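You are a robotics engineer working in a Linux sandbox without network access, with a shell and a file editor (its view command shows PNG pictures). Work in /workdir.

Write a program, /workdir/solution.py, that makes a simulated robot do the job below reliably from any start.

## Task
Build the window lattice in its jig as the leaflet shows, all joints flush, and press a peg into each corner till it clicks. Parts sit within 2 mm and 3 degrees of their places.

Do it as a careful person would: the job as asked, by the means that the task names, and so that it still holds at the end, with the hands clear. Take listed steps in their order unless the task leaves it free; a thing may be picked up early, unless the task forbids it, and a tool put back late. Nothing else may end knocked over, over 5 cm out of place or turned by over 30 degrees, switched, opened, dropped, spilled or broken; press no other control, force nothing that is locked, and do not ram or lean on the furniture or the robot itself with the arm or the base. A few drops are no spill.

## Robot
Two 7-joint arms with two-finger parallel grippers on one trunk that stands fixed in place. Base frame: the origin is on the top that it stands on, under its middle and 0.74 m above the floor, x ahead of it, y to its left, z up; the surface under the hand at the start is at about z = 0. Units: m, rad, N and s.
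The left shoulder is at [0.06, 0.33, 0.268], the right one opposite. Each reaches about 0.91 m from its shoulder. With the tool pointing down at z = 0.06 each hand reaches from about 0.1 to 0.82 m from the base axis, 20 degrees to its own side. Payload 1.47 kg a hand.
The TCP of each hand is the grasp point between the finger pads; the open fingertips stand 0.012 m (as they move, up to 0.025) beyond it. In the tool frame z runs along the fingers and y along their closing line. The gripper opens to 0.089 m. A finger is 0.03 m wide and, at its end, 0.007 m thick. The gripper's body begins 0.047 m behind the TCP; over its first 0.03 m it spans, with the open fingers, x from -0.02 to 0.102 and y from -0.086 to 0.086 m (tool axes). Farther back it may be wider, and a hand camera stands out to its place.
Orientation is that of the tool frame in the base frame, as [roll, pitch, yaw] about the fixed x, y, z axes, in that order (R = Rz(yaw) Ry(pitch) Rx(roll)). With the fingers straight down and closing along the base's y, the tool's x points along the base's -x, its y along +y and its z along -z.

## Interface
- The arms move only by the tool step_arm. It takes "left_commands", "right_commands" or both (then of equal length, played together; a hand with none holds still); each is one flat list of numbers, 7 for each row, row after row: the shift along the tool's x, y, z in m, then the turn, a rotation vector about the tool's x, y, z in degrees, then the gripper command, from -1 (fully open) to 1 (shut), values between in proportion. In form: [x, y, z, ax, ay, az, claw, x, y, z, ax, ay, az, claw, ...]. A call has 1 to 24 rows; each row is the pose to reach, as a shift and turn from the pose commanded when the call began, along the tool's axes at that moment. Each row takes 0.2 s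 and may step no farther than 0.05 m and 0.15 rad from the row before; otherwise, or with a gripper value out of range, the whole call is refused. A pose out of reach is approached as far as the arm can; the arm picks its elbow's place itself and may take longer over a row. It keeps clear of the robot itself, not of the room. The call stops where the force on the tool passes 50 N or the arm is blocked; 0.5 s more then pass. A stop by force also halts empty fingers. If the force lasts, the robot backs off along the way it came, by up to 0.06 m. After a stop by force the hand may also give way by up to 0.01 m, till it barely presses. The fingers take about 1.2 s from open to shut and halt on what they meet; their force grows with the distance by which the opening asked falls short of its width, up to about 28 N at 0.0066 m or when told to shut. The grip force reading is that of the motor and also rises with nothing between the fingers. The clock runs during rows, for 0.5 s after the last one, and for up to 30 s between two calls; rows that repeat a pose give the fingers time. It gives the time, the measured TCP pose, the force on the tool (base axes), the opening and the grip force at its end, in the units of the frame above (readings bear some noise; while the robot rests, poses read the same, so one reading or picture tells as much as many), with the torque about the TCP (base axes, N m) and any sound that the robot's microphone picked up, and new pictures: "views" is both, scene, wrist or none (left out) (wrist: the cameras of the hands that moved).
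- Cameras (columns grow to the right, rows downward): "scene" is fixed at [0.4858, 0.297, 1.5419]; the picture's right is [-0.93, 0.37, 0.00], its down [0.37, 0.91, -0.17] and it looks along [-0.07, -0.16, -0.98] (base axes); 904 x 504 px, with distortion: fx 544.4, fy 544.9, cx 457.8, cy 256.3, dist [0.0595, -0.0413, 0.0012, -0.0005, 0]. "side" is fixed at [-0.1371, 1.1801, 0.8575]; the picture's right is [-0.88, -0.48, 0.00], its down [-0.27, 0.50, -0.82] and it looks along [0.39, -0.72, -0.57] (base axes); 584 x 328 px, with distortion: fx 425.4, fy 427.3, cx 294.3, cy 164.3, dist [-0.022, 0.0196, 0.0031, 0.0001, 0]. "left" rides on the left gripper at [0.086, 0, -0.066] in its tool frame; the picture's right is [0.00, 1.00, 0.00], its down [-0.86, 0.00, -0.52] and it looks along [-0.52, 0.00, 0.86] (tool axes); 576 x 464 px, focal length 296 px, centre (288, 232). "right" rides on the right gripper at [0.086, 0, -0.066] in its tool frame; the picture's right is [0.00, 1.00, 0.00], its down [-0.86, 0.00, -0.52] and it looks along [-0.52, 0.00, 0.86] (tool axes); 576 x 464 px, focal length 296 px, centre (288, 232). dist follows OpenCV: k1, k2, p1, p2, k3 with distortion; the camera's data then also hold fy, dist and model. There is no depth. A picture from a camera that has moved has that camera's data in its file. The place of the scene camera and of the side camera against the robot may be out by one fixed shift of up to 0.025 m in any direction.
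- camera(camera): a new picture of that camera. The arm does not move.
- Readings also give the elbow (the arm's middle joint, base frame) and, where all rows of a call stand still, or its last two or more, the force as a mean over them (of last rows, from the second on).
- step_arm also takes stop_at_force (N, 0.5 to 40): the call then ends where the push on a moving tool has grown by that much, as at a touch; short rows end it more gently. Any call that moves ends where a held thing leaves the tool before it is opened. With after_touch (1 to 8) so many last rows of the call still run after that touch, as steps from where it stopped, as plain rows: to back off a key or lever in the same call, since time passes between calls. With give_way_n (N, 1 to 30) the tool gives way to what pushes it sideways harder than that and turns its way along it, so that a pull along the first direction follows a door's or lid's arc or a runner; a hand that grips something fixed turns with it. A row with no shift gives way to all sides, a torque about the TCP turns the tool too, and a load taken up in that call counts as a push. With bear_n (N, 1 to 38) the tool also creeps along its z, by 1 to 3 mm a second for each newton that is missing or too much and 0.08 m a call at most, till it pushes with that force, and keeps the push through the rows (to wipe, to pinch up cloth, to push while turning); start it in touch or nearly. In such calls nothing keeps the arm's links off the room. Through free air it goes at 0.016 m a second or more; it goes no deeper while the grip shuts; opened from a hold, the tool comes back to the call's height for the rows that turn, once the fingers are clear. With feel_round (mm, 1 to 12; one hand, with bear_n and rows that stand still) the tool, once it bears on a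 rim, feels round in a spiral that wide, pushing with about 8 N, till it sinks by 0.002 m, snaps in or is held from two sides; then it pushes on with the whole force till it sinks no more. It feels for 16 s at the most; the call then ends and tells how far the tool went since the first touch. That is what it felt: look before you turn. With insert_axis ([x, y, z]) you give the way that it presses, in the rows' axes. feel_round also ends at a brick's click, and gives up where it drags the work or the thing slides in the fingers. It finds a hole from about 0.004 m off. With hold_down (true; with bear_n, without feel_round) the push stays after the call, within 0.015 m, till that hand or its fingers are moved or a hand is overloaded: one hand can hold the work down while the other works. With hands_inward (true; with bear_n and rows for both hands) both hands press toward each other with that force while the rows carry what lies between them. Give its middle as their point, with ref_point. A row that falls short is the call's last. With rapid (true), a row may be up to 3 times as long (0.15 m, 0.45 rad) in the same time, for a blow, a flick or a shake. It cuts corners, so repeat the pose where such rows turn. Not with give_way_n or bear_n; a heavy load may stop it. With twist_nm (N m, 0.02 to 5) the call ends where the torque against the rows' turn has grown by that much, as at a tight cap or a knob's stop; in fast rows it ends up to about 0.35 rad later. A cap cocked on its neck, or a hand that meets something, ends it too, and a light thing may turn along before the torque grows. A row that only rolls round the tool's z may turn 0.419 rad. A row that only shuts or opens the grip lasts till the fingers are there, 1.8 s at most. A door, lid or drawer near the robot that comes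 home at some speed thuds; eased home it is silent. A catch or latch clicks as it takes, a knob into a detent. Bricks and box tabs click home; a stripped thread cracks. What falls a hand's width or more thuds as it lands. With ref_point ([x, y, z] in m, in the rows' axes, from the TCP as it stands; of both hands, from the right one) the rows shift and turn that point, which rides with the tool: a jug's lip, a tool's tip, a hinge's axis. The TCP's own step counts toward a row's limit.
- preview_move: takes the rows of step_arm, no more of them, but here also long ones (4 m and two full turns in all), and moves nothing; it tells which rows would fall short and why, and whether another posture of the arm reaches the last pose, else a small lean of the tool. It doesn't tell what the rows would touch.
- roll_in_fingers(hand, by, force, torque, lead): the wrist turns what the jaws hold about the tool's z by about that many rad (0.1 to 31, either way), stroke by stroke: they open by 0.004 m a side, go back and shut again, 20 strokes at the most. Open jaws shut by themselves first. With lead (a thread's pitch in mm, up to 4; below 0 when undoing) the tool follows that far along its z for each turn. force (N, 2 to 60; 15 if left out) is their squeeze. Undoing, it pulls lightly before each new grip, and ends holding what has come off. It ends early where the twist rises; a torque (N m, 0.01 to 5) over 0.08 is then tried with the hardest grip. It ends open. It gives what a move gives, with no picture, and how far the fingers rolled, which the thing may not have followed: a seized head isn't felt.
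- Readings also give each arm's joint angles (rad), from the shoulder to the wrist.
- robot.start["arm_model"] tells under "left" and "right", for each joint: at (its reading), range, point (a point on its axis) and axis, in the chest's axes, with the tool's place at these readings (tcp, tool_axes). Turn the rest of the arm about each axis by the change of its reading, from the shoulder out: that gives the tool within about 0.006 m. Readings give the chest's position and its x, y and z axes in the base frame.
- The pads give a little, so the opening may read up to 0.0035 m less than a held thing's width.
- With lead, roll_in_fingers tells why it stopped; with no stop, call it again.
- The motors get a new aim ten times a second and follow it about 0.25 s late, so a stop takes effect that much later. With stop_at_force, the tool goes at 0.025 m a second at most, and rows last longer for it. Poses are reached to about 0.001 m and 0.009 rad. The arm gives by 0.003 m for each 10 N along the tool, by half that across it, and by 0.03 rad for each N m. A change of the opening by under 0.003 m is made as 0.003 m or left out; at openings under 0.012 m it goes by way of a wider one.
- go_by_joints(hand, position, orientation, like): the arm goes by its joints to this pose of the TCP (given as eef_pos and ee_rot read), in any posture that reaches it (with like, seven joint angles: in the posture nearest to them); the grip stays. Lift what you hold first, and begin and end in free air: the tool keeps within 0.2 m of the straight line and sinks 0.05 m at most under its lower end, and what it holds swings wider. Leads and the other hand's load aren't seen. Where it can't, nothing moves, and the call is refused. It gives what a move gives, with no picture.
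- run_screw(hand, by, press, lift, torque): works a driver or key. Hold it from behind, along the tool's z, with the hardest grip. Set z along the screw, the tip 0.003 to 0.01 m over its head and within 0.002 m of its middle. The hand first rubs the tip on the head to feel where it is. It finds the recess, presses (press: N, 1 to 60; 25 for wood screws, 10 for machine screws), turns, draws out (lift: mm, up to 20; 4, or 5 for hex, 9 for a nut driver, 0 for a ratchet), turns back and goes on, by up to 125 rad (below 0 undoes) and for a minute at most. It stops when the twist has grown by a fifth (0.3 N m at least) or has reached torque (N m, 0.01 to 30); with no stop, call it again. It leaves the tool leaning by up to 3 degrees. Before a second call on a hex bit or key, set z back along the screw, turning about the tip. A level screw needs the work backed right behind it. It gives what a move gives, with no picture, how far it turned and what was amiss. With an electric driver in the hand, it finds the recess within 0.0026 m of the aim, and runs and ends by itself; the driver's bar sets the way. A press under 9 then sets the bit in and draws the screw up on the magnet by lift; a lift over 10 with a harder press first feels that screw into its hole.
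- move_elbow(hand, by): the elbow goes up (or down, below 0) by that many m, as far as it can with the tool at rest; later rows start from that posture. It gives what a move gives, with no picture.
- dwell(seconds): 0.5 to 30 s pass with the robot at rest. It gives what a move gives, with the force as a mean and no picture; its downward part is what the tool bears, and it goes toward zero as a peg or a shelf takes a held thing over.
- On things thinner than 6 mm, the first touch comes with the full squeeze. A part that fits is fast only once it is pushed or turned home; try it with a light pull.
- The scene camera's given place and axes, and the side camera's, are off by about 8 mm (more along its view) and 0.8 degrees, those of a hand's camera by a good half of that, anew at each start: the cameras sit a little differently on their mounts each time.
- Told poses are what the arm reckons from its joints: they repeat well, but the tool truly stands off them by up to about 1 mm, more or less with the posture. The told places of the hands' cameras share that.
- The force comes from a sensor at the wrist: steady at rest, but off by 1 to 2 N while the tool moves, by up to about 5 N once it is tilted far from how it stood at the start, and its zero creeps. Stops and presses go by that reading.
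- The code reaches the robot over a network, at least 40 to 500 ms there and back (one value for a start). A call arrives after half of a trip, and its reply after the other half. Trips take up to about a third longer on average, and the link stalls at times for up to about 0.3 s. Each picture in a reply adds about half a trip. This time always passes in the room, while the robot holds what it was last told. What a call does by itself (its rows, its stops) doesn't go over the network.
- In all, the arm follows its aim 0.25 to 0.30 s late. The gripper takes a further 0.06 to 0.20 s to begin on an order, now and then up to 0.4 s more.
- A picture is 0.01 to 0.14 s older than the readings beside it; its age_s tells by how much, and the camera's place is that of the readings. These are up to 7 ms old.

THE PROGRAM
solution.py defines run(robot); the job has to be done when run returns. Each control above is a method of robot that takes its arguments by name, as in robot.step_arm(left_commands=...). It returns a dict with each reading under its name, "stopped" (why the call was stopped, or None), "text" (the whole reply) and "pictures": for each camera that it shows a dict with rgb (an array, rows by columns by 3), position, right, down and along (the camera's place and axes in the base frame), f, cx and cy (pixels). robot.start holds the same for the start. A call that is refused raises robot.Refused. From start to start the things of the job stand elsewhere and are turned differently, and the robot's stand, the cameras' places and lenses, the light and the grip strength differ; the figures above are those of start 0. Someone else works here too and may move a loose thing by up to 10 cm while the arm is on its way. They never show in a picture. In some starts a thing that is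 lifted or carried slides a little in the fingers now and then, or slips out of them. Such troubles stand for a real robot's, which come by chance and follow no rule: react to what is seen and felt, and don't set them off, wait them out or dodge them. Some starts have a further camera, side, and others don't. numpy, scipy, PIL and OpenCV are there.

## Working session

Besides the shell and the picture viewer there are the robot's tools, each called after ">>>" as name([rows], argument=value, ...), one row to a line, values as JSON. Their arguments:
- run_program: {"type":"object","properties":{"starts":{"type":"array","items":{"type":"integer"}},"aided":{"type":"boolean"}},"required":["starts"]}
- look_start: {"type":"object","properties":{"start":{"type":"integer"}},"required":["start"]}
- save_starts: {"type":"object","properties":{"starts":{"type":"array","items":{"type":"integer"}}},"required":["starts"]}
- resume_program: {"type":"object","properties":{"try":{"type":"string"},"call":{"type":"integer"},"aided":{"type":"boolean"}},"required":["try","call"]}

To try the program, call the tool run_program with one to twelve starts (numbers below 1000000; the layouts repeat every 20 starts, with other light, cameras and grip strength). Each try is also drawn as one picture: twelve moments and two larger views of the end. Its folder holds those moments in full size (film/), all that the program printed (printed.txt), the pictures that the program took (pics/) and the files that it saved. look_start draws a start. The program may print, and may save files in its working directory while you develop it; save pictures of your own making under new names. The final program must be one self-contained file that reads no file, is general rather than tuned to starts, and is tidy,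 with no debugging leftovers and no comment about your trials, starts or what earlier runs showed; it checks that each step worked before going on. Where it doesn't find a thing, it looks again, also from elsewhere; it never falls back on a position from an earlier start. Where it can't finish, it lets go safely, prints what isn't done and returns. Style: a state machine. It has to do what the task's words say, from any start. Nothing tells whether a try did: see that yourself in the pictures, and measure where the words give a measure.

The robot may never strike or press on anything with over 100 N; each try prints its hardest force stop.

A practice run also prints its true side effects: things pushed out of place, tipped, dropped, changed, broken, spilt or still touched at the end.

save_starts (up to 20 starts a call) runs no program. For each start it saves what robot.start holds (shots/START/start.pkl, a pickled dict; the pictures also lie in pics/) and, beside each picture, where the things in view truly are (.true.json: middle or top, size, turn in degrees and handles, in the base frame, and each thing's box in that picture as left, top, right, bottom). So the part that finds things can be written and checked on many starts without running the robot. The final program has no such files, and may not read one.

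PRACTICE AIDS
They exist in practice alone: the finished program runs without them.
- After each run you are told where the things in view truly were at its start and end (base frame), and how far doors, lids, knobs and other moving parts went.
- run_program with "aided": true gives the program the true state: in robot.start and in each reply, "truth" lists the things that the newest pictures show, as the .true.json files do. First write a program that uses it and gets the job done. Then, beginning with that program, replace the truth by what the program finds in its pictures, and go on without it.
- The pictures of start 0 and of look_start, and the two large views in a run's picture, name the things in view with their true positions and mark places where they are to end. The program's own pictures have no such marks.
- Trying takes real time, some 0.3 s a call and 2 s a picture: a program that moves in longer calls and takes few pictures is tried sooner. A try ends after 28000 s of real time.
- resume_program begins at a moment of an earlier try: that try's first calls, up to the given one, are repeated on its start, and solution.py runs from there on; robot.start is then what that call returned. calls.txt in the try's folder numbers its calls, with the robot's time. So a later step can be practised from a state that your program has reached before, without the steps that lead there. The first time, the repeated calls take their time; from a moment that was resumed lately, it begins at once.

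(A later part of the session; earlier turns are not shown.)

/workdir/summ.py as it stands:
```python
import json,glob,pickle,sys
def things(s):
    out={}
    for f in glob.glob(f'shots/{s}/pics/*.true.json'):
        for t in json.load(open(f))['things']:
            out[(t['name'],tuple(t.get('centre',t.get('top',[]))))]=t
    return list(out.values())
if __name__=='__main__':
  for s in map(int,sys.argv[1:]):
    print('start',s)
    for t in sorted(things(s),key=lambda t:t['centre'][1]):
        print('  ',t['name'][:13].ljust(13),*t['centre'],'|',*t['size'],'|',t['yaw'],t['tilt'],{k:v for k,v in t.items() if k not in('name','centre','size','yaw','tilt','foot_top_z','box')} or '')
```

View /workdir/m1.png

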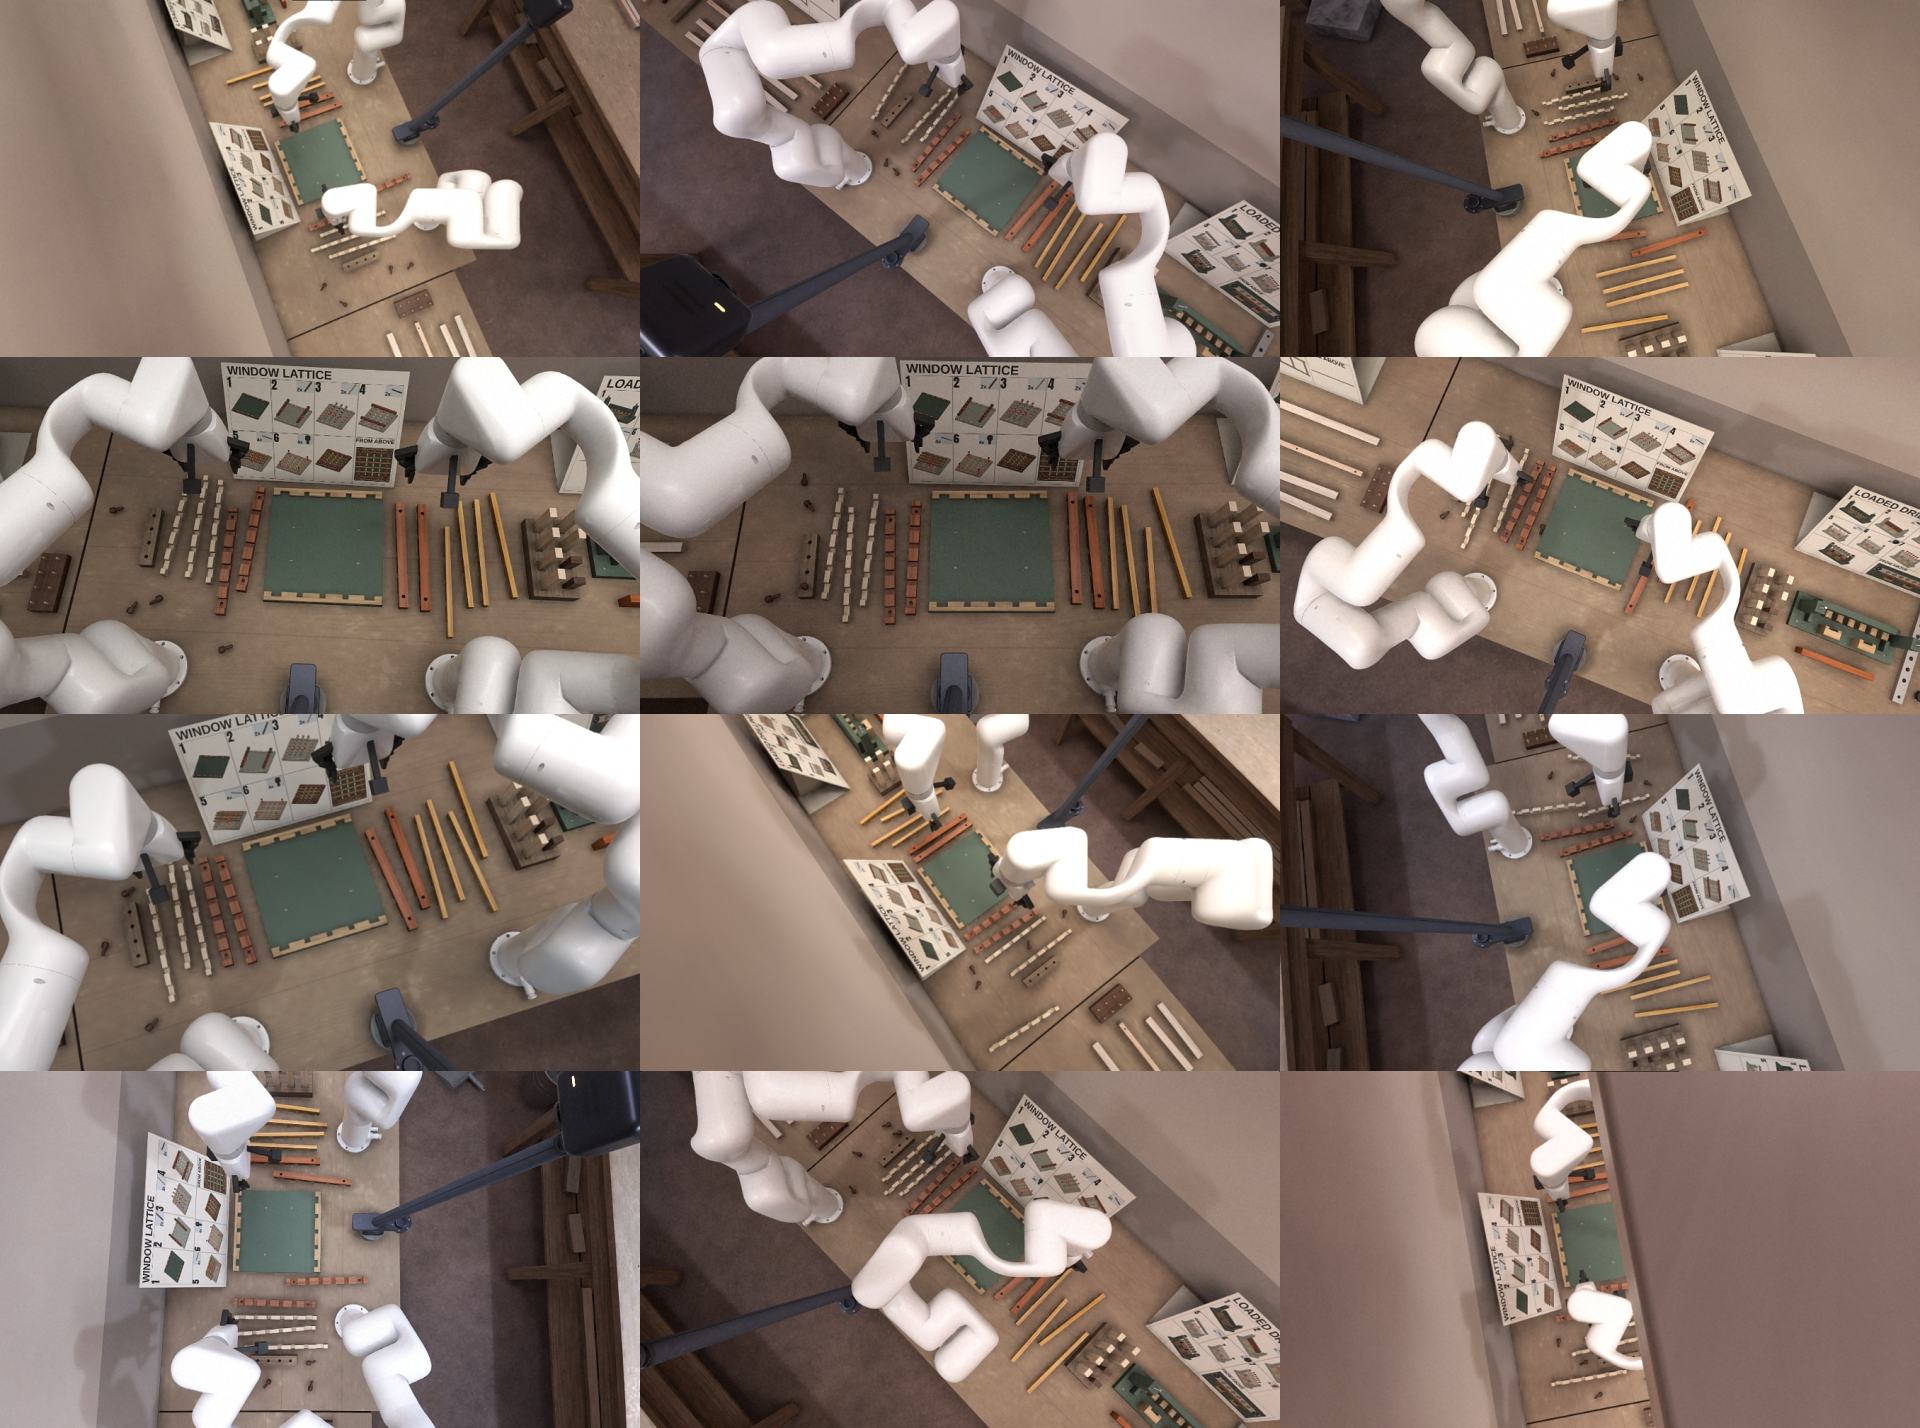

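```bash
cd /workdir; python3 - <<'E'
from summ import things
import numpy as np,cv2
col={'lattice stile':(40,60,200),'lattice rail':(40,100,240),'lower lattice bar':(200,200,200),'cross lattice bar':(0,220,240),'corner peg':(255,0,255),'peg stand':(100,100,50),'leaflet':(90,90,90)}
ims=[]
for s in range(20):
    im=np.zeros((260,480,3),np.uint8)
    P=lambda x,y:(240-y*320,250-x*320)
    n={}
    for t in things(s):
        c=t['centre'];a=np.radians(t['yaw']);L,W=t['size'][:2]
        n[t['name']]=n.get(t['name'],0)+1
        u=np.array([np.cos(a),np.sin(a)]);v=np.array([-u[1],u[0]])
        pts=np.array([P(*(np.array(c[:2])+i*u*L/2+j*v*W/2)) for i,j in[(1,1),(1,-1),(-1,-1),(-1,1)]])
        cv2.fillPoly(im,[np.int32(pts*16)],col.get(t['name'],(0,255,0)),cv2.LINE_AA,4)
        if t['name']=='corner peg':
            if t['tilt']!=90: print(s,t)
        elif t['tilt']!=0 or (t['centre'][2]!=0.011 and t['name']!='leaflet'): print(s,t)
    for y in(.33,-.33): cv2.circle(im,tuple(map(int,P(.06,y))),20,(255,255,255),1)
    cv2.putText(im,str(s),(5,20),0,.7,(255,255,255));cv2.rectangle(im,(0,0),(479,259),(60,60,60))
    ims.append(im); print(s,[n.get(k,0) for k in col],set(n)-set(col), sorted({tuple(t['size']) for t in things(s) if 'latt' in t['name']}))
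cv2.imwrite('m2.png',np.vstack([np.hstack(ims[i*4:i*4+4]) for i in range(5)]))
import pickle
d=pickle.load(open('shots/3/start.pkl','rb'))
cv2.imwrite('m3.png',cv2.resize(d['pictures']['scene']['rgb'][0:360,290:610,::-1],None,fx=3.5,fy=3.5,interpolation=cv2.INTER_CUBIC))
E
```

```text
0 [2, 2, 3, 4, 4, 0, 1] set() [(0.272, 0.012, 0.022), (0.272, 0.022, 0.022), (0.276, 0.012, 0.022), (0.276, 0.022, 0.022)]
1 [2, 2, 3, 4, 4, 0, 1] set() [(0.272, 0.012, 0.022), (0.272, 0.022, 0.022), (0.276, 0.012, 0.022), (0.276, 0.022, 0.022)]
2 [2, 2, 3, 4, 4, 1, 0] set() [(0.272, 0.012, 0.022), (0.272, 0.022, 0.022), (0.276, 0.012, 0.022), (0.276, 0.022, 0.022)]
3 [2, 2, 3, 4, 4, 0, 1] set() [(0.272, 0.012, 0.022), (0.272, 0.022, 0.022), (0.276, 0.012, 0.022), (0.276, 0.022, 0.022)]
4 {'name': 'corner peg', 'centre': [0.229, 0.337, 0.023], 'size': [0.016, 0.016, 0.033], 'yaw': 36.0, 'tilt': 0, 'foot_top_z': [0.006, 0.039]}
4 [2, 2, 3, 4, 4, 0, 1] set() [(0.272, 0.012, 0.022), (0.272, 0.022, 0.022), (0.276, 0.012, 0.022), (0.276, 0.022, 0.022)]
5 {'name': 'corner peg', 'centre': [0.313, 0.22, 0.007], 'size': [0.016, 0.016, 0.033], 'yaw': 110.0, 'tilt': 77, 'foot_top_z': [-0.008, 0.021], 'box': [187, 42, 204, 80]}
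5 [2, 2, 3, 4, 4, 1, 0] set() [(0.272, 0.012, 0.022), (0.272, 0.022, 0.022), (0.276, 0.012, 0.022), (0.276, 0.022, 0.022)]
6 [2, 2, 3, 4, 4, 1, 0] set() [(0.272, 0.012, 0.022), (0.272, 0.022, 0.022), (0.276, 0.012, 0.022), (0.276, 0.022, 0.022)]
7 [2, 2, 3, 4, 4, 0, 1] set() [(0.272, 0.012, 0.022), (0.272, 0.022, 0.022), (0.276, 0.012, 0.022), (0.276, 0.022, 0.022)]
8 [2, 2, 3, 4, 4, 0, 1] set() [(0.272, 0.012, 0.022), (0.272, 0.022, 0.022), (0.276, 0.012, 0.022), (0.276, 0.022, 0.022)]
9 [2, 2, 3, 4, 4, 1, 0] set() [(0.272, 0.012, 0.022), (0.272, 0.022, 0.022), (0.276, 0.012, 0.022), (0.276, 0.022, 0.022)]
10 [2, 2, 3, 4, 4, 0, 1] set() [(0.272, 0.012, 0.022), (0.272, 0.022, 0.022), (0.276, 0.012, 0.022), (0.276, 0.022, 0.022)]
11 [2, 2, 3, 4, 4, 0, 1] set() [(0.272, 0.012, 0.022), (0.272, 0.022, 0.022), (0.276, 0.012, 0.022), (0.276, 0.022, 0.022)]
12 {'name': 'fluted dowel', 'centre': [0.266, 0.706, 0.022], 'size': [0.006, 0.006, 0.03], 'yaw': -90.0, 'tilt': 0, 'foot_top_z': [0.007, 0.037], 'box': [319, 152, 326, 162]}
12 [2, 2, 3, 4, 4, 0, 0] {'fluted dowel'} [(0.272, 0.012, 0.022), (0.272, 0.022, 0.022), (0.276, 0.012, 0.022), (0.276, 0.022, 0.022)]
13 [2, 2, 3, 4, 4, 0, 1] set() [(0.272, 0.012, 0.022), (0.272, 0.022, 0.022), (0.276, 0.012, 0.022), (0.276, 0.022, 0.022)]
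14 [2, 2, 3, 4, 4, 0, 1] set() [(0.272, 0.012, 0.022), (0.272, 0.022, 0.022), (0.276, 0.012, 0.022), (0.276, 0.022, 0.022)]
15 [2, 2, 3, 4, 4, 0, 1] set() [(0.272, 0.012, 0.022), (0.272, 0.022, 0.022), (0.276, 0.012, 0.022), (0.276, 0.022, 0.022)]
16 [2, 2, 3, 4, 4, 0, 1] set() [(0.272, 0.012, 0.022), (0.272, 0.022, 0.022), (0.276, 0.012, 0.022), (0.276, 0.022, 0.022)]
17 [2, 2, 3, 4, 4, 0, 1] set() [(0.272, 0.012, 0.022), (0.272, 0.022, 0.022), (0.276, 0.012, 0.022), (0.276, 0.022, 0.022)]
18 [2, 2, 3, 4, 4, 0, 1] set() [(0.272, 0.012, 0.022), (0.272, 0.022, 0.022), (0.276, 0.012, 0.022), (0.276, 0.022, 0.022)]
19 [2, 2, 3, 4, 4, 0, 1] set() [(0.272, 0.012, 0.022), (0.272, 0.022, 0.022), (0.276, 0.012, 0.022), (0.276, 0.022, 0.022)]
```

View /workdir/m2.png

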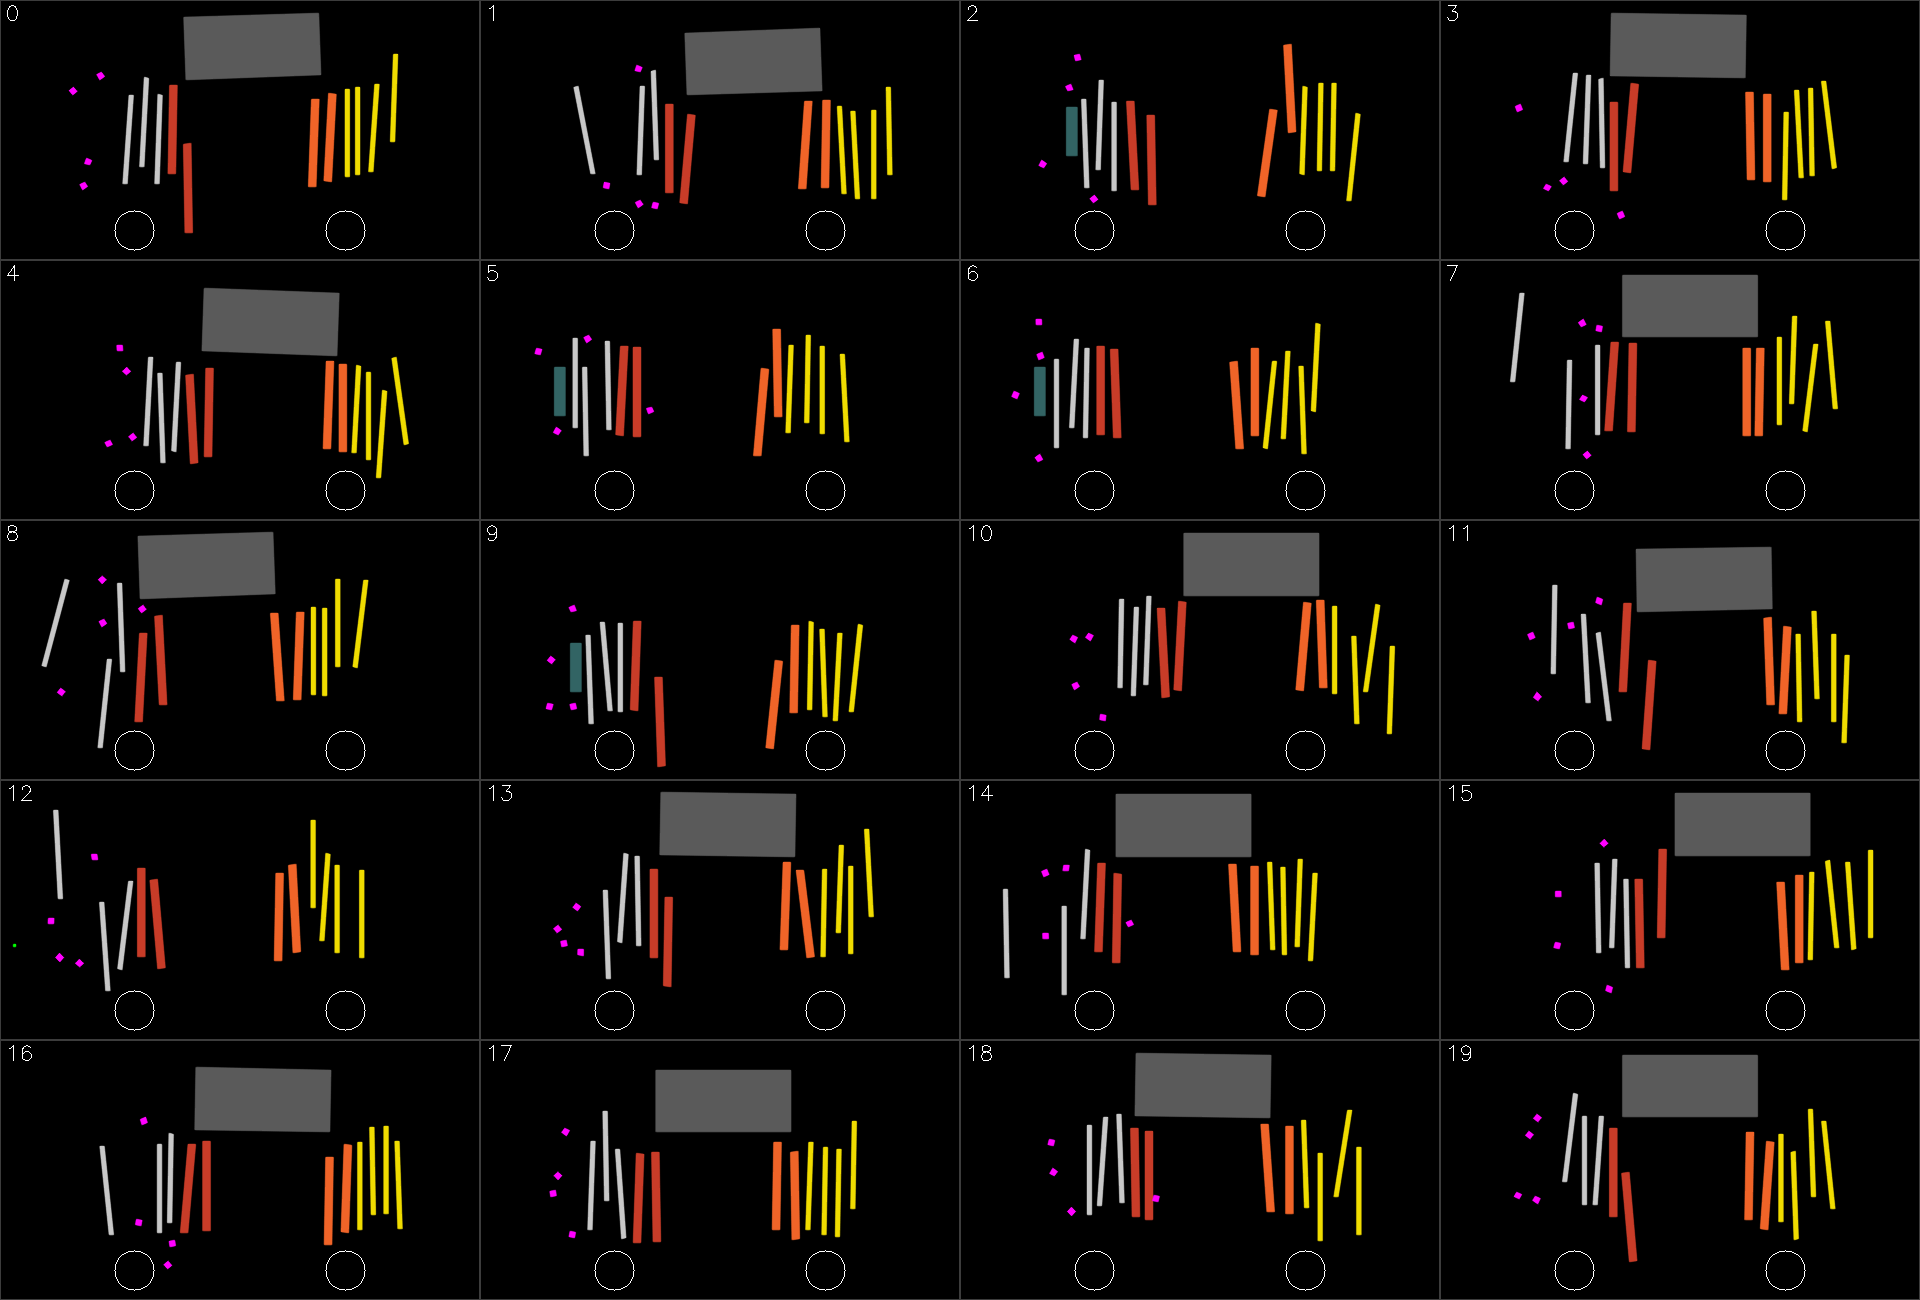

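View /workdir/m3.png

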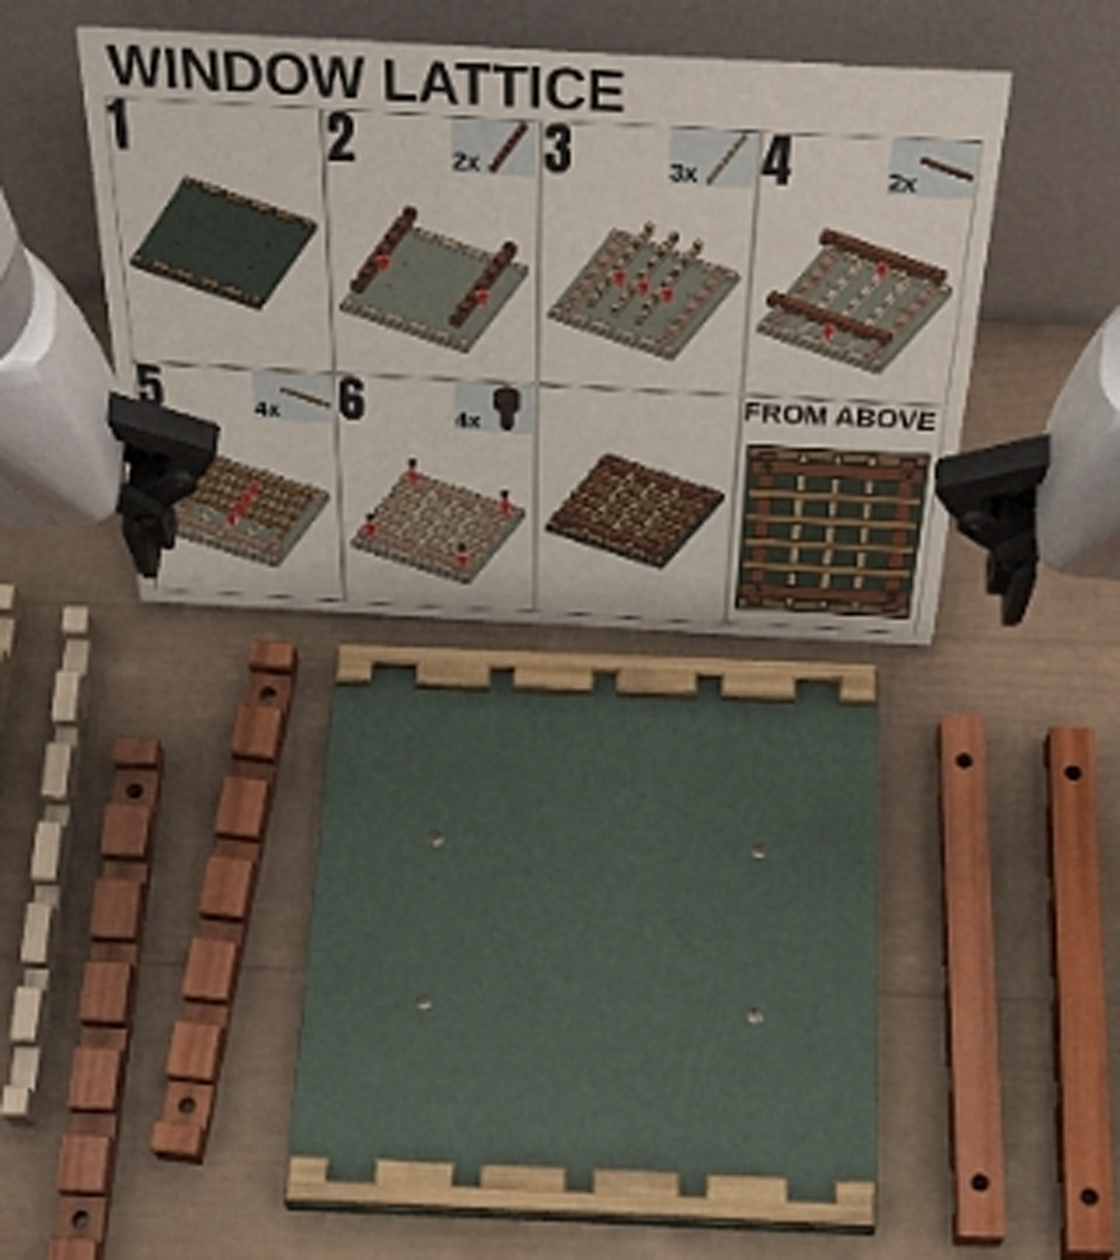

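```bash
mkdir -p /workdir/dev; cd /workdir; cat > dev/base.py <<'E'
import numpy as np, cv2, pickle, time
from scipy.spatial.transform import Rotation as Rot
DOWN=np.diag([-1.,1.,-1.])
def rz(a): return Rot.from_euler('z',a).as_matrix()
def ry(a): return Rot.from_euler('y',a).as_matrix()
def rx(a): return Rot.from_euler('x',a).as_matrix()
def tool(yaw=0,tilt=0,roll=0):
    # tilt>0: camera side up
    return rz(np.radians(yaw))@DOWN@ry(np.radians(tilt))@rx(np.radians(roll))
LOG=[]
class Bot:
    def __init__(s,robot):
        s.r=robot; s.last=dict(robot.start); s.w={h:robot.start[h+'_gripper_width'] for h in('left','right')}
    def pose(s,h):
        return np.array(s.last[h+'_eef_pos']),Rot.from_euler('xyz',s.last[h+'_ee_rot']).as_matrix()
    def upd(s,r):
        s.last.update(r); return r
    def move(s,h,p=None,R=None,w=None,step=0.04,hold=0,**kw):
        p0,R0=s.pose(h)
        p=p0 if p is None else np.array(p,float); R=R0 if R is None else R
        if w is not None: s.w[h]=w
        g=float(np.clip(1-2*s.w[h]/0.089,-1,1))
        d=R0.T@(p-p0); rv=Rot.from_matrix(R0.T@R).as_rotvec()
        n=max(1,int(np.ceil(max(np.linalg.norm(d)/step,np.linalg.norm(rv)/0.14))))
        if n+hold>24:
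            s.move(h,(p+p0)/2,R0@Rot.from_rotvec(rv/2).as_matrix(),step=step,**kw); return s.move(h,p,R,step=step,hold=hold,**kw)
        rows=[]
        for i in list(range(1,n+1))+[n]*hold: rows+=[*(d*i/n),*np.degrees(rv*i/n),g]
        r=s.upd(s.r.step_arm(**{h+'_commands':[float(x) for x in rows]},**kw))
        p1,R1=s.pose(h)
        print(h,'t',r['t'],'at',p1,'err',np.round((p1-p)*1e3,1),np.round(Rot.from_matrix(R1@R.T).as_rotvec()*1e3,1),'F',r[h+'_force'],'T',r[h+'_ft_torque'],'w',r[h+'_gripper_width'],r[h+'_finger_force'],r['stopped'] or '')
        return r
    def pic(s,cam,tag=''):
        r=s.r.camera(camera=cam); s.upd(r)
        LOG.append(dict(tag=tag,cam=cam,pic=r['pictures'][cam],state={k:v for k,v in s.last.items() if k not in('pictures','arm_model')}))
        return r
    def save(s,name='log.pkl'): pickle.dump(LOG,open(name,'wb'))
E
cat > dev/e1.py <<'E'
def run(robot):
    b=Bot(robot)
    try:
        r=b.move('right',[0.35,-0.38,0.28]); print(r['text']); print(r.keys())
        J=np.array([0.38,-0.02,0.01])
        def look(h,T,dist,yaw,tilt,tag,roll=0):
            R=tool(yaw,tilt,roll); al=R@np.array([-0.5155,0,0.857]); c=np.array(T)-al*dist
            p=c-R@np.array([0.086,0,-0.066])
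            assert p[2]>0.06,p
            b.move(h,p,R,hold=1); return b.pic(h,tag)
        r=look('left',J,0.33,0,15,'jig'); print(r['text']); print(r.keys())
        look('left',J,0.33,-45,15,'jig')
        look('left',J,0.30,-90,15,'jig')
        look('left',J,0.24,-90,31,'jig')
        look('left',J+[0.09,0.06,0],0.18,-90,10,'jig')
        look('left',J+[-0.11,0.06,0],0.18,-90,10,'jig')
        look('left',J+[-0.11,0.0,0],0.18,0,25,'jig')
        look('left',J+[0.06,0.0,0],0.19,0,0,'jig')
        look('left',[0.37,0.2,0.01],0.25,0,25,'bars')
        look('left',[0.37,0.2,0.01],0.22,-90,25,'bars')
        look('left',[0.38,0.17,0.01],0.19,-90,-10,'bars')
        look('left',[0.41,0.32,0.01],0.19,-90,-10,'bars')
        look('left',[0.37,0.39,0.01],0.19,0,20,'stand')
        look('left',[0.446,0.505,0.01],0.17,0,20,'peg')
        b.move('left',[0.47,0.505,0.035],tool(0,0),hold=1); b.pic('left','peg')
        b.move('left',[0.49,0.52,0.035],tool(21,0),hold=1); b.pic('left','peg')
        for w in(0.06,0.04,0.03,0.022,0.012,0):
            b.move('left',w=w,hold=2); b.pic('left','fingers')
        b.move('left',[0.49,0.52,0.25]);b.move('left',[0.35,0.36,0.28],tool(),w=0.089)
        look('right',J,0.33,0,15,'jig')
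        look('right',J,0.33,45,15,'jig')
        look('right',J,0.30,90,15,'jig')
        look('right',J,0.24,90,31,'jig')
        look('right',J+[0.06,0.0,0],0.19,0,0,'jig')
        look('right',[0.36,-0.3,0.01],0.25,0,25,'bars')
        look('right',[0.36,-0.25,0.01],0.22,90,25,'bars')
        look('right',[0.36,-0.25,0.01],0.19,90,-10,'bars')
        look('right',[0.37,-0.38,0.01],0.21,90,-10,'bars')
        b.move('right',[0.40,-0.45,0.28],tool(),hold=1); b.pic('right','neigh')
        b.move('right',[0.40,-0.6,0.28],tool(),hold=1); b.pic('right','neigh')
        b.move('right',[0.35,-0.14,0.2],tool(90,-45),hold=1)
        b.move('left',[0.35,0.05,0.1],tool(0),hold=1); b.pic('right','hand')
        b.move('left',[0.35,0.05,0.1],tool(0),w=0.012,hold=6); b.pic('right','hand')
        b.move('left',[0.35,0.05,0.1],tool(-90),hold=1); b.pic('right','hand')
        b.move('left',w=0.04,hold=3); b.pic('right','hand')
        b.move('left',w=0.089,hold=3); b.pic('right','hand')
    finally: b.save()
E
cat dev/base.py dev/e1.py > solution.py
```

```text
(no output)
```

>>> run_program(starts=[3], aided=true)

```text
start 3: the program ran to its end; ended at 97 s after 80 calls; force stops 0; side effects: none; picture: runs/002_start3/film.png
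truly, at the start (base frame, m): lattice stile middle [0.383, 0.155, 0.011], turned -5.0 degrees; lower lattice bar middle [0.398, 0.246, 0.011], turned 1.0 degrees; lower lattice bar middle [0.41, 0.292, 0.011], turned 178.0 degrees; lower lattice bar middle [0.415, 0.343, 0.011], turned -6.0 degrees; lattice stile middle [0.325, 0.208, 0.011], turned 0.0 degrees; lattice rail middle [0.357, -0.218, 0.011], turned 1.0 degrees; cross lattice bar middle [0.294, -0.328, 0.011], turned -1.0 degrees; cross lattice bar middle [0.365, -0.37, 0.011], turned 3.0 degrees; cross lattice bar middle [0.371, -0.409, 0.011], turned 1.0 degrees; cross lattice bar middle [0.393, -0.464, 0.011], turned 7.0 degrees; lattice rail middle [0.353, -0.271, 0.011], turned 0.0 degrees; corner peg middle [0.216, 0.365, 0.008], turned 128.0 degrees; corner peg middle [0.111, 0.186, 0.008], turned -66.0 degrees; corner peg middle [0.446, 0.505, 0.008], turned -69.0 degrees; corner peg middle [0.197, 0.416, 0.008], turned -26.0 degrees; leaflet middle [0.641, 0.007, 0.133], turned -91.0 degrees
truly, at the end (base frame, m): lattice stile middle [0.383, 0.155, 0.011], turned -5.0 degrees; lower lattice bar middle [0.398, 0.246, 0.011], turned 1.0 degrees; lower lattice bar middle [0.41, 0.292, 0.011], turned 178.0 degrees; lower lattice bar middle [0.415, 0.343, 0.011], turned -6.0 degrees; lattice stile middle [0.325, 0.208, 0.011], turned 0.0 degrees; lattice rail middle [0.357, -0.218, 0.011], turned 1.0 degrees; cross lattice bar middle [0.294, -0.328, 0.011], turned -1.0 degrees; cross lattice bar middle [0.365, -0.37, 0.011], turned 3.0 degrees; cross lattice bar middle [0.371, -0.409, 0.011], turned 1.0 degrees; cross lattice bar middle [0.393, -0.464, 0.011], turned 7.0 degrees; lattice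 rail middle [0.353, -0.271, 0.011], turned 0.0 degrees; corner peg middle [0.216, 0.365, 0.008], turned 128.0 degrees; corner peg middle [0.111, 0.186, 0.008], turned -66.0 degrees; corner peg middle [0.446, 0.505, 0.008], turned -69.0 degrees; corner peg middle [0.197, 0.416, 0.008], turned -26.0 degrees; slat blank middle [0.375, -0.551, 0.066], turned -84.0 degrees
at [0.4893 0.5192 0.2498] err [-0.7 -0.8 -0.2] [0. 0. 0.] F [0.0, -0.3, 0.2] T [0.05, 0.0, 0.01] w 0.0 23.2 
left t 51.0 at [0.3498 0.3599 0.279 ] err [-0.2 -0.1 -1. ] [ 5.6 -4.   6.6] F [0.3, -0.1, 0.3] T [0.03, 0.05, 0.01] w 0.0887 0.1 
right t 54.7 at [ 0.3545 -0.0208  0.2419] err [-0.4 -0.8  0.7] [ 1.5 -5.8  3.2] F [0.1, 0.1, -0.2] T [-0.01, 0.03, -0.01] w 0.0887 0.0 
right t 59.5 at [ 0.3626 -0.0373  0.2409] err [ 0.4  0.5 -0.3] [ 0.8  8.2 -3.5] F [0.2, 0.0, 0.0] T [0.0, 0.02, -0.03] w 0.0887 0.1 
right t 61.8 at [ 0.38   -0.0363  0.2124] err [0.  0.6 0. ] [-2.2 -0.4  3.9] F [0.1, 0.1, 0.1] T [-0.01, 0.0, -0.02] w 0.0887 0.1 
right t 63.5 at [0.3798 0.0195 0.1491] err [-0.2 -0.1 -0.1] [ 0.  -3.1 -3.4] F [0.1, -0.1, 0.1] T [0.01, 0.0, -0.03] w 0.0887 0.0 
right t 67.0 at [ 0.4281 -0.0206  0.1066] err [ 0.  -0.6 -0.2] [-1.6 -2.  -0.6] F [0.2, -0.1, 0.1] T [0.01, 0.03, -0.02] w 0.0887 0.2 
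right t 69.6 at [ 0.3835 -0.2997  0.1626] err [-0.3  0.3  0.1] [ 3.3 -2.3 -2.1] F [0.2, 0.0, -0.2] T [0.0, 0.02, -0.02] w 0.0887 0.1 
right t 73.1 at [ 0.3606 -0.2232  0.1318] err [ 0.6 -0.1 -0.8] [0.3 6.9 5.6] F [0.1, -0.1, 0.2] T [0.03, -0.01, -0.03] w 0.0887 0.0 
right t 74.1 at [ 0.3603 -0.228   0.1302] err [ 0.3 50.6 26.9] [-551.5    4.    -1.5] F [0.1, -0.1, 0.1] T [0.03, -0.01, -0.01] w 0.0887 0.1 
right t 75.2 at [ 0.3589 -0.2293  0.1306] err [-11.1 192.4  12.2] [-544.5    3.7   -0.6] F [0.1, -0.1, -0.1] T [0.01, 0.0, -0.02] w 0.0887 0.1 
right t 78.8 at [ 0.4001 -0.4505  0.2805] err [ 0.1 -0.5  0.5] [ 1.6 -0.  -0.6] F [0.0, -0.1, -0.2] T [0.0, 0.0, -0.01] w 0.0887 0.0 
right t 80.7 at [ 0.3987 -0.6005  0.2804] err [-1.3 -0.5  0.4] [-1.6  0.  -3.6] F [0.3, 0.0, -0.2] T [0.0, 0.03, -0.01] w 0.0887 0.0 
right t 83.2 at [ 0.3721 -0.3449  0.2366] err [  22.1 -204.9   36.6] [-283.2  277.4 -664.7] F [0.0, -0.1, -0.2] T [0.03, 0.01, 0.01] w 0.0887 0.0 
left t 85.9 at [0.3484 0.049  0.1002] err [-1.6 -1.   0.2] [ 1.6  4.  -6.6] F [0.1, 0.4, 0.3] T [-0.06, 0.01, 0.01] w 0.0887 0.0 
left t 88.1 at [0.3501 0.0506 0.1002] err [0.1 0.6 0.2] [-0.6 -9.   1.6] F [0.1, 0.0, 0.0] T [0.02, 0.03, 0.01] w 0.0124 0.1 
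left t 91.6 at [0.3504 0.0495 0.1   ] err [ 0.4 -0.5  0. ] [-3.   4.6  0.2] F [0.0, 0.2, 0.3] T [-0.02, 0.01, 0.01] w 0.0124 0.1 
left t 93.9 at [0.3505 0.0495 0.0997] err [ 0.1  0.  -0.3] [0. 0. 0.] F [0.0, 0.2, 0.2] T [-0.01, 0.01, 0.02] w 0.0403 0.0 
left t 96.3 at [0.3505 0.0495 0.0997] err [0. 0. 0.] [0. 0. 0.] F [0.0, 0.1, 0.4] T [0.01, 0.01, 0.02] w 0.0887 0.0
```

```bash
cd /workdir; ls runs/002_start3 runs/002_start3/pics | head -30 | tr '\n' ' '; head -75 runs/002_start3/printed.txt | cut -c1-260 | grep -v '^truth' | sed -n '1,24p;44,75p'; cat > dev/mont.py <<'E'
import pickle,sys,cv2,numpy as np
def mont(ims,cols,out='/workdir/m.png',scale=1):
    ims=[cv2.resize(i,None,fx=scale,fy=scale,interpolation=cv2.INTER_CUBIC if scale>1 else cv2.INTER_AREA) for i in ims]
    ims=[np.dstack([i]*3) if i.ndim==2 else i for i in ims]
    H=max(i.shape[0] for i in ims);W=max(i.shape[1] for i in ims)
    ims=[np.pad(i,((0,H-i.shape[0]),(0,W-i.shape[1]),(0,0))) for i in ims]
    while len(ims)%cols: ims.append(ims[0]*0)
    cv2.imwrite(out,np.vstack([np.hstack(ims[i:i+cols]) for i in range(0,len(ims),cols)])[...,::-1])
def lab(im,t):
    im=np.ascontiguousarray(im).copy(); cv2.putText(im,str(t),(4,16),0,.55,(0,0,0),3); cv2.putText(im,str(t),(4,16),0,.55,(255,255,0),1); return im
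if __name__=='__main__':
    L=pickle.load(open(sys.argv[1],'rb')); idx=eval(sys.argv[2])
    mont([lab(L[i]['pic']['rgb'],f"{i} {L[i]['tag']}") for i in idx],int(sys.argv[3]),scale=float(sys.argv[4]) if len(sys.argv)>4 else 1)
E
python3 dev/mont.py runs/002_start3/log.pkl '[0,3,4,6,8,9,10,11,12,13,14,15]' 3
```

```text
runs/002_start3: calls.txt film film.png log.pkl pics printed.txt solution.py  runs/002_start3/pics: 000_left.json 000_left.png 000_right.json 000_right.png 000_scene.json 000_scene.png 000_side.json 000_side.png 003_left.json 003_left.png 006_left.json 006_left.png 008_left.json 008_left.png 010_left.json 010_left.png 013_left.json 013_left.png 015_left.json 015_left.png right t 1.7 at [ 0.35   -0.3799  0.2791] err [ 0.   0.1 -0.9] [ 2.2 -2.   0. ] F [-0.3, 0.3, 0.0] T [-0.05, -0.03, -0.01] w 0.0887 0.1 
t: 1.7
left_eef_pos: [0.4204, 0.1933, 0.3084]
left_ee_rot: [3.141, 0.0, 3.142]
left_force: [0.0, 0.0, 0.1]
left_ft_torque: [0.0, 0.0, 0.0]
left_gripper_width: 0.0887
left_finger_force: 0.0
left_joint angles: [0.675, -0.33, -0.267, 2.131, -0.087, 1.33, -2.698]
left_elbow: [0.0321, 0.3699, 0.5622]
right_eef_pos: [0.35, -0.3799, 0.2791]
right_ee_rot: [3.14, 0.004, -3.14]
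right_force: [-0.3, 0.3, 0.0]
right_ft_torque: [-0.05, -0.03, -0.01]
right_gripper_width: 0.0887
right_finger_force: 0.1
right_joint angles: [1.035, -1.065, -0.775, 2.402, -0.66, 1.63, -2.601]
right_elbow: [-0.0301, -0.5531, 0.4432]
right joints allow a turn about the tool's z of: [6.283, -1.222]
chest position: [-0.0002, -0.0, 0.2678]
chest axes: [[1.0, -0.0001, 0.0], [0.0001, 1.0, 0.0], [0.0, 0.0, 1.0]]
dict_keys(['stopped', 'text', 't', 'left_eef_pos', 'left_ee_rot', 'left_force', 'left_ft_torque', 'left_gripper_width', 'left_finger_force', 'left_joint angles', 'left_elbow', 'right_eef_pos', 'right_ee_rot', 'right_force', 'right_ft_torque', 'right_gripper_wi
left t 3.7 at [ 0.3543 -0.0206  0.2414] err [-0.6 -0.6  0.2] [ 1.5 -1.8 -2. ] F [0.0, -0.4, 0.1] T [0.07, 0.0, 0.0] w 0.0887 0.1 
taken
left t 43.0 at [0.4906 0.5206 0.0355] err [ 0.2 -0.1  1.1] [0. 0. 0.] F [-0.2, -0.3, 0.2] T [0.04, -0.03, 0.0] w 0.022 0.0 
left t 44.8 at [0.4906 0.5206 0.0354] err [ 0.   0.  -0.1] [0. 0. 0.] F [-0.2, -0.3, 0.2] T [0.04, -0.03, 0.0] w 0.0121 0.1 
left t 46.7 at [0.4906 0.5206 0.0353] err [ 0.   0.  -0.1] [0. 0. 0.] F [-0.2, -0.3, 0.1] T [0.04, -0.02, 0.0] w 0.0 22.3 
left t 49.0 at [0.4893 0.5192 0.2498] err [-0.7 -0.8 -0.2] [0. 0. 0.] F [0.0, -0.3, 0.2] T [0.05, 0.0, 0.01] w 0.0 23.2 
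left t 51.0 at [0.3498 0.3599 0.279 ] err [-0.2 -0.1 -1. ] [ 5.6 -4.   6.6] F [0.3, -0.1, 0.3] T [0.03, 0.05, 0.01] w 0.0887 0.1 
right t 54.7 at [ 0.3545 -0.0208  0.2419] err [-0.4 -0.8  0.7] [ 1.5 -5.8  3.2] F [0.1, 0.1, -0.2] T [-0.01, 0.03, -0.01] w 0.0887 0.0 
right t 59.5 at [ 0.3626 -0.0373  0.2409] err [ 0.4  0.5 -0.3] [ 0.8  8.2 -3.5] F [0.2, 0.0, 0.0] T [0.0, 0.02, -0.03] w 0.0887 0.1 
right t 61.8 at [ 0.38   -0.0363  0.2124] err [0.  0.6 0. ] [-2.2 -0.4  3.9] F [0.1, 0.1, 0.1] T [-0.01, 0.0, -0.02] w 0.0887 0.1 
right t 63.5 at [0.3798 0.0195 0.1491] err [-0.2 -0.1 -0.1] [ 0.  -3.1 -3.4] F [0.1, -0.1, 0.1] T [0.01, 0.0, -0.03] w 0.0887 0.0 
right t 67.0 at [ 0.4281 -0.0206  0.1066] err [ 0.  -0.6 -0.2] [-1.6 -2.  -0.6] F [0.2, -0.1, 0.1] T [0.01, 0.03, -0.02] w 0.0887 0.2 
right t 69.6 at [ 0.3835 -0.2997  0.1626] err [-0.3  0.3  0.1] [ 3.3 -2.3 -2.1] F [0.2, 0.0, -0.2] T [0.0, 0.02, -0.02] w 0.0887 0.1 
right t 73.1 at [ 0.3606 -0.2232  0.1318] err [ 0.6 -0.1 -0.8] [0.3 6.9 5.6] F [0.1, -0.1, 0.2] T [0.03, -0.01, -0.03] w 0.0887 0.0 
right t 74.1 at [ 0.3603 -0.228   0.1302] err [ 0.3 50.6 26.9] [-551.5    4.    -1.5] F [0.1, -0.1, 0.1] T [0.03, -0.01, -0.01] w 0.0887 0.1 
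right t 75.2 at [ 0.3589 -0.2293  0.1306] err [-11.1 192.4  12.2] [-544.5    3.7   -0.6] F [0.1, -0.1, -0.1] T [0.01, 0.0, -0.02] w 0.0887 0.1 
right t 78.8 at [ 0.4001 -0.4505  0.2805] err [ 0.1 -0.5  0.5] [ 1.6 -0.  -0.6] F [0.0, -0.1, -0.2] T [0.0, 0.0, -0.01] w 0.0887 0.0 
right t 80.7 at [ 0.3987 -0.6005  0.2804] err [-1.3 -0.5  0.4] [-1.6  0.  -3.6] F [0.3, 0.0, -0.2] T [0.0, 0.03, -0.01] w 0.0887 0.0 
right t 83.2 at [ 0.3721 -0.3449  0.2366] err [  22.1 -204.9   36.6] [-283.2  277.4 -664.7] F [0.0, -0.1, -0.2] T [0.03, 0.01, 0.01] w 0.0887 0.0 
left t 85.9 at [0.3484 0.049  0.1002] err [-1.6 -1.   0.2] [ 1.6  4.  -6.6] F [0.1, 0.4, 0.3] T [-0.06, 0.01, 0.01] w 0.0887 0.0 
left t 88.1 at [0.3501 0.0506 0.1002] err [0.1 0.6 0.2] [-0.6 -9.   1.6] F [0.1, 0.0, 0.0] T [0.02, 0.03, 0.01] w 0.0124 0.1 
left t 91.6 at [0.3504 0.0495 0.1   ] err [ 0.4 -0.5  0. ] [-3.   4.6  0.2] F [0.0, 0.2, 0.3] T [-0.02, 0.01, 0.01] w 0.0124 0.1 
left t 93.9 at [0.3505 0.0495 0.0997] err [ 0.1  0.  -0.3] [0. 0. 0.] F [0.0, 0.2, 0.2] T [-0.01, 0.01, 0.02] w 0.0403 0.0 
left t 96.3 at [0.3505 0.0495 0.0997] err [0. 0. 0.] [0. 0. 0.] F [0.0, 0.1, 0.4] T [0.01, 0.01, 0.02] w 0.0887 0.0 
```

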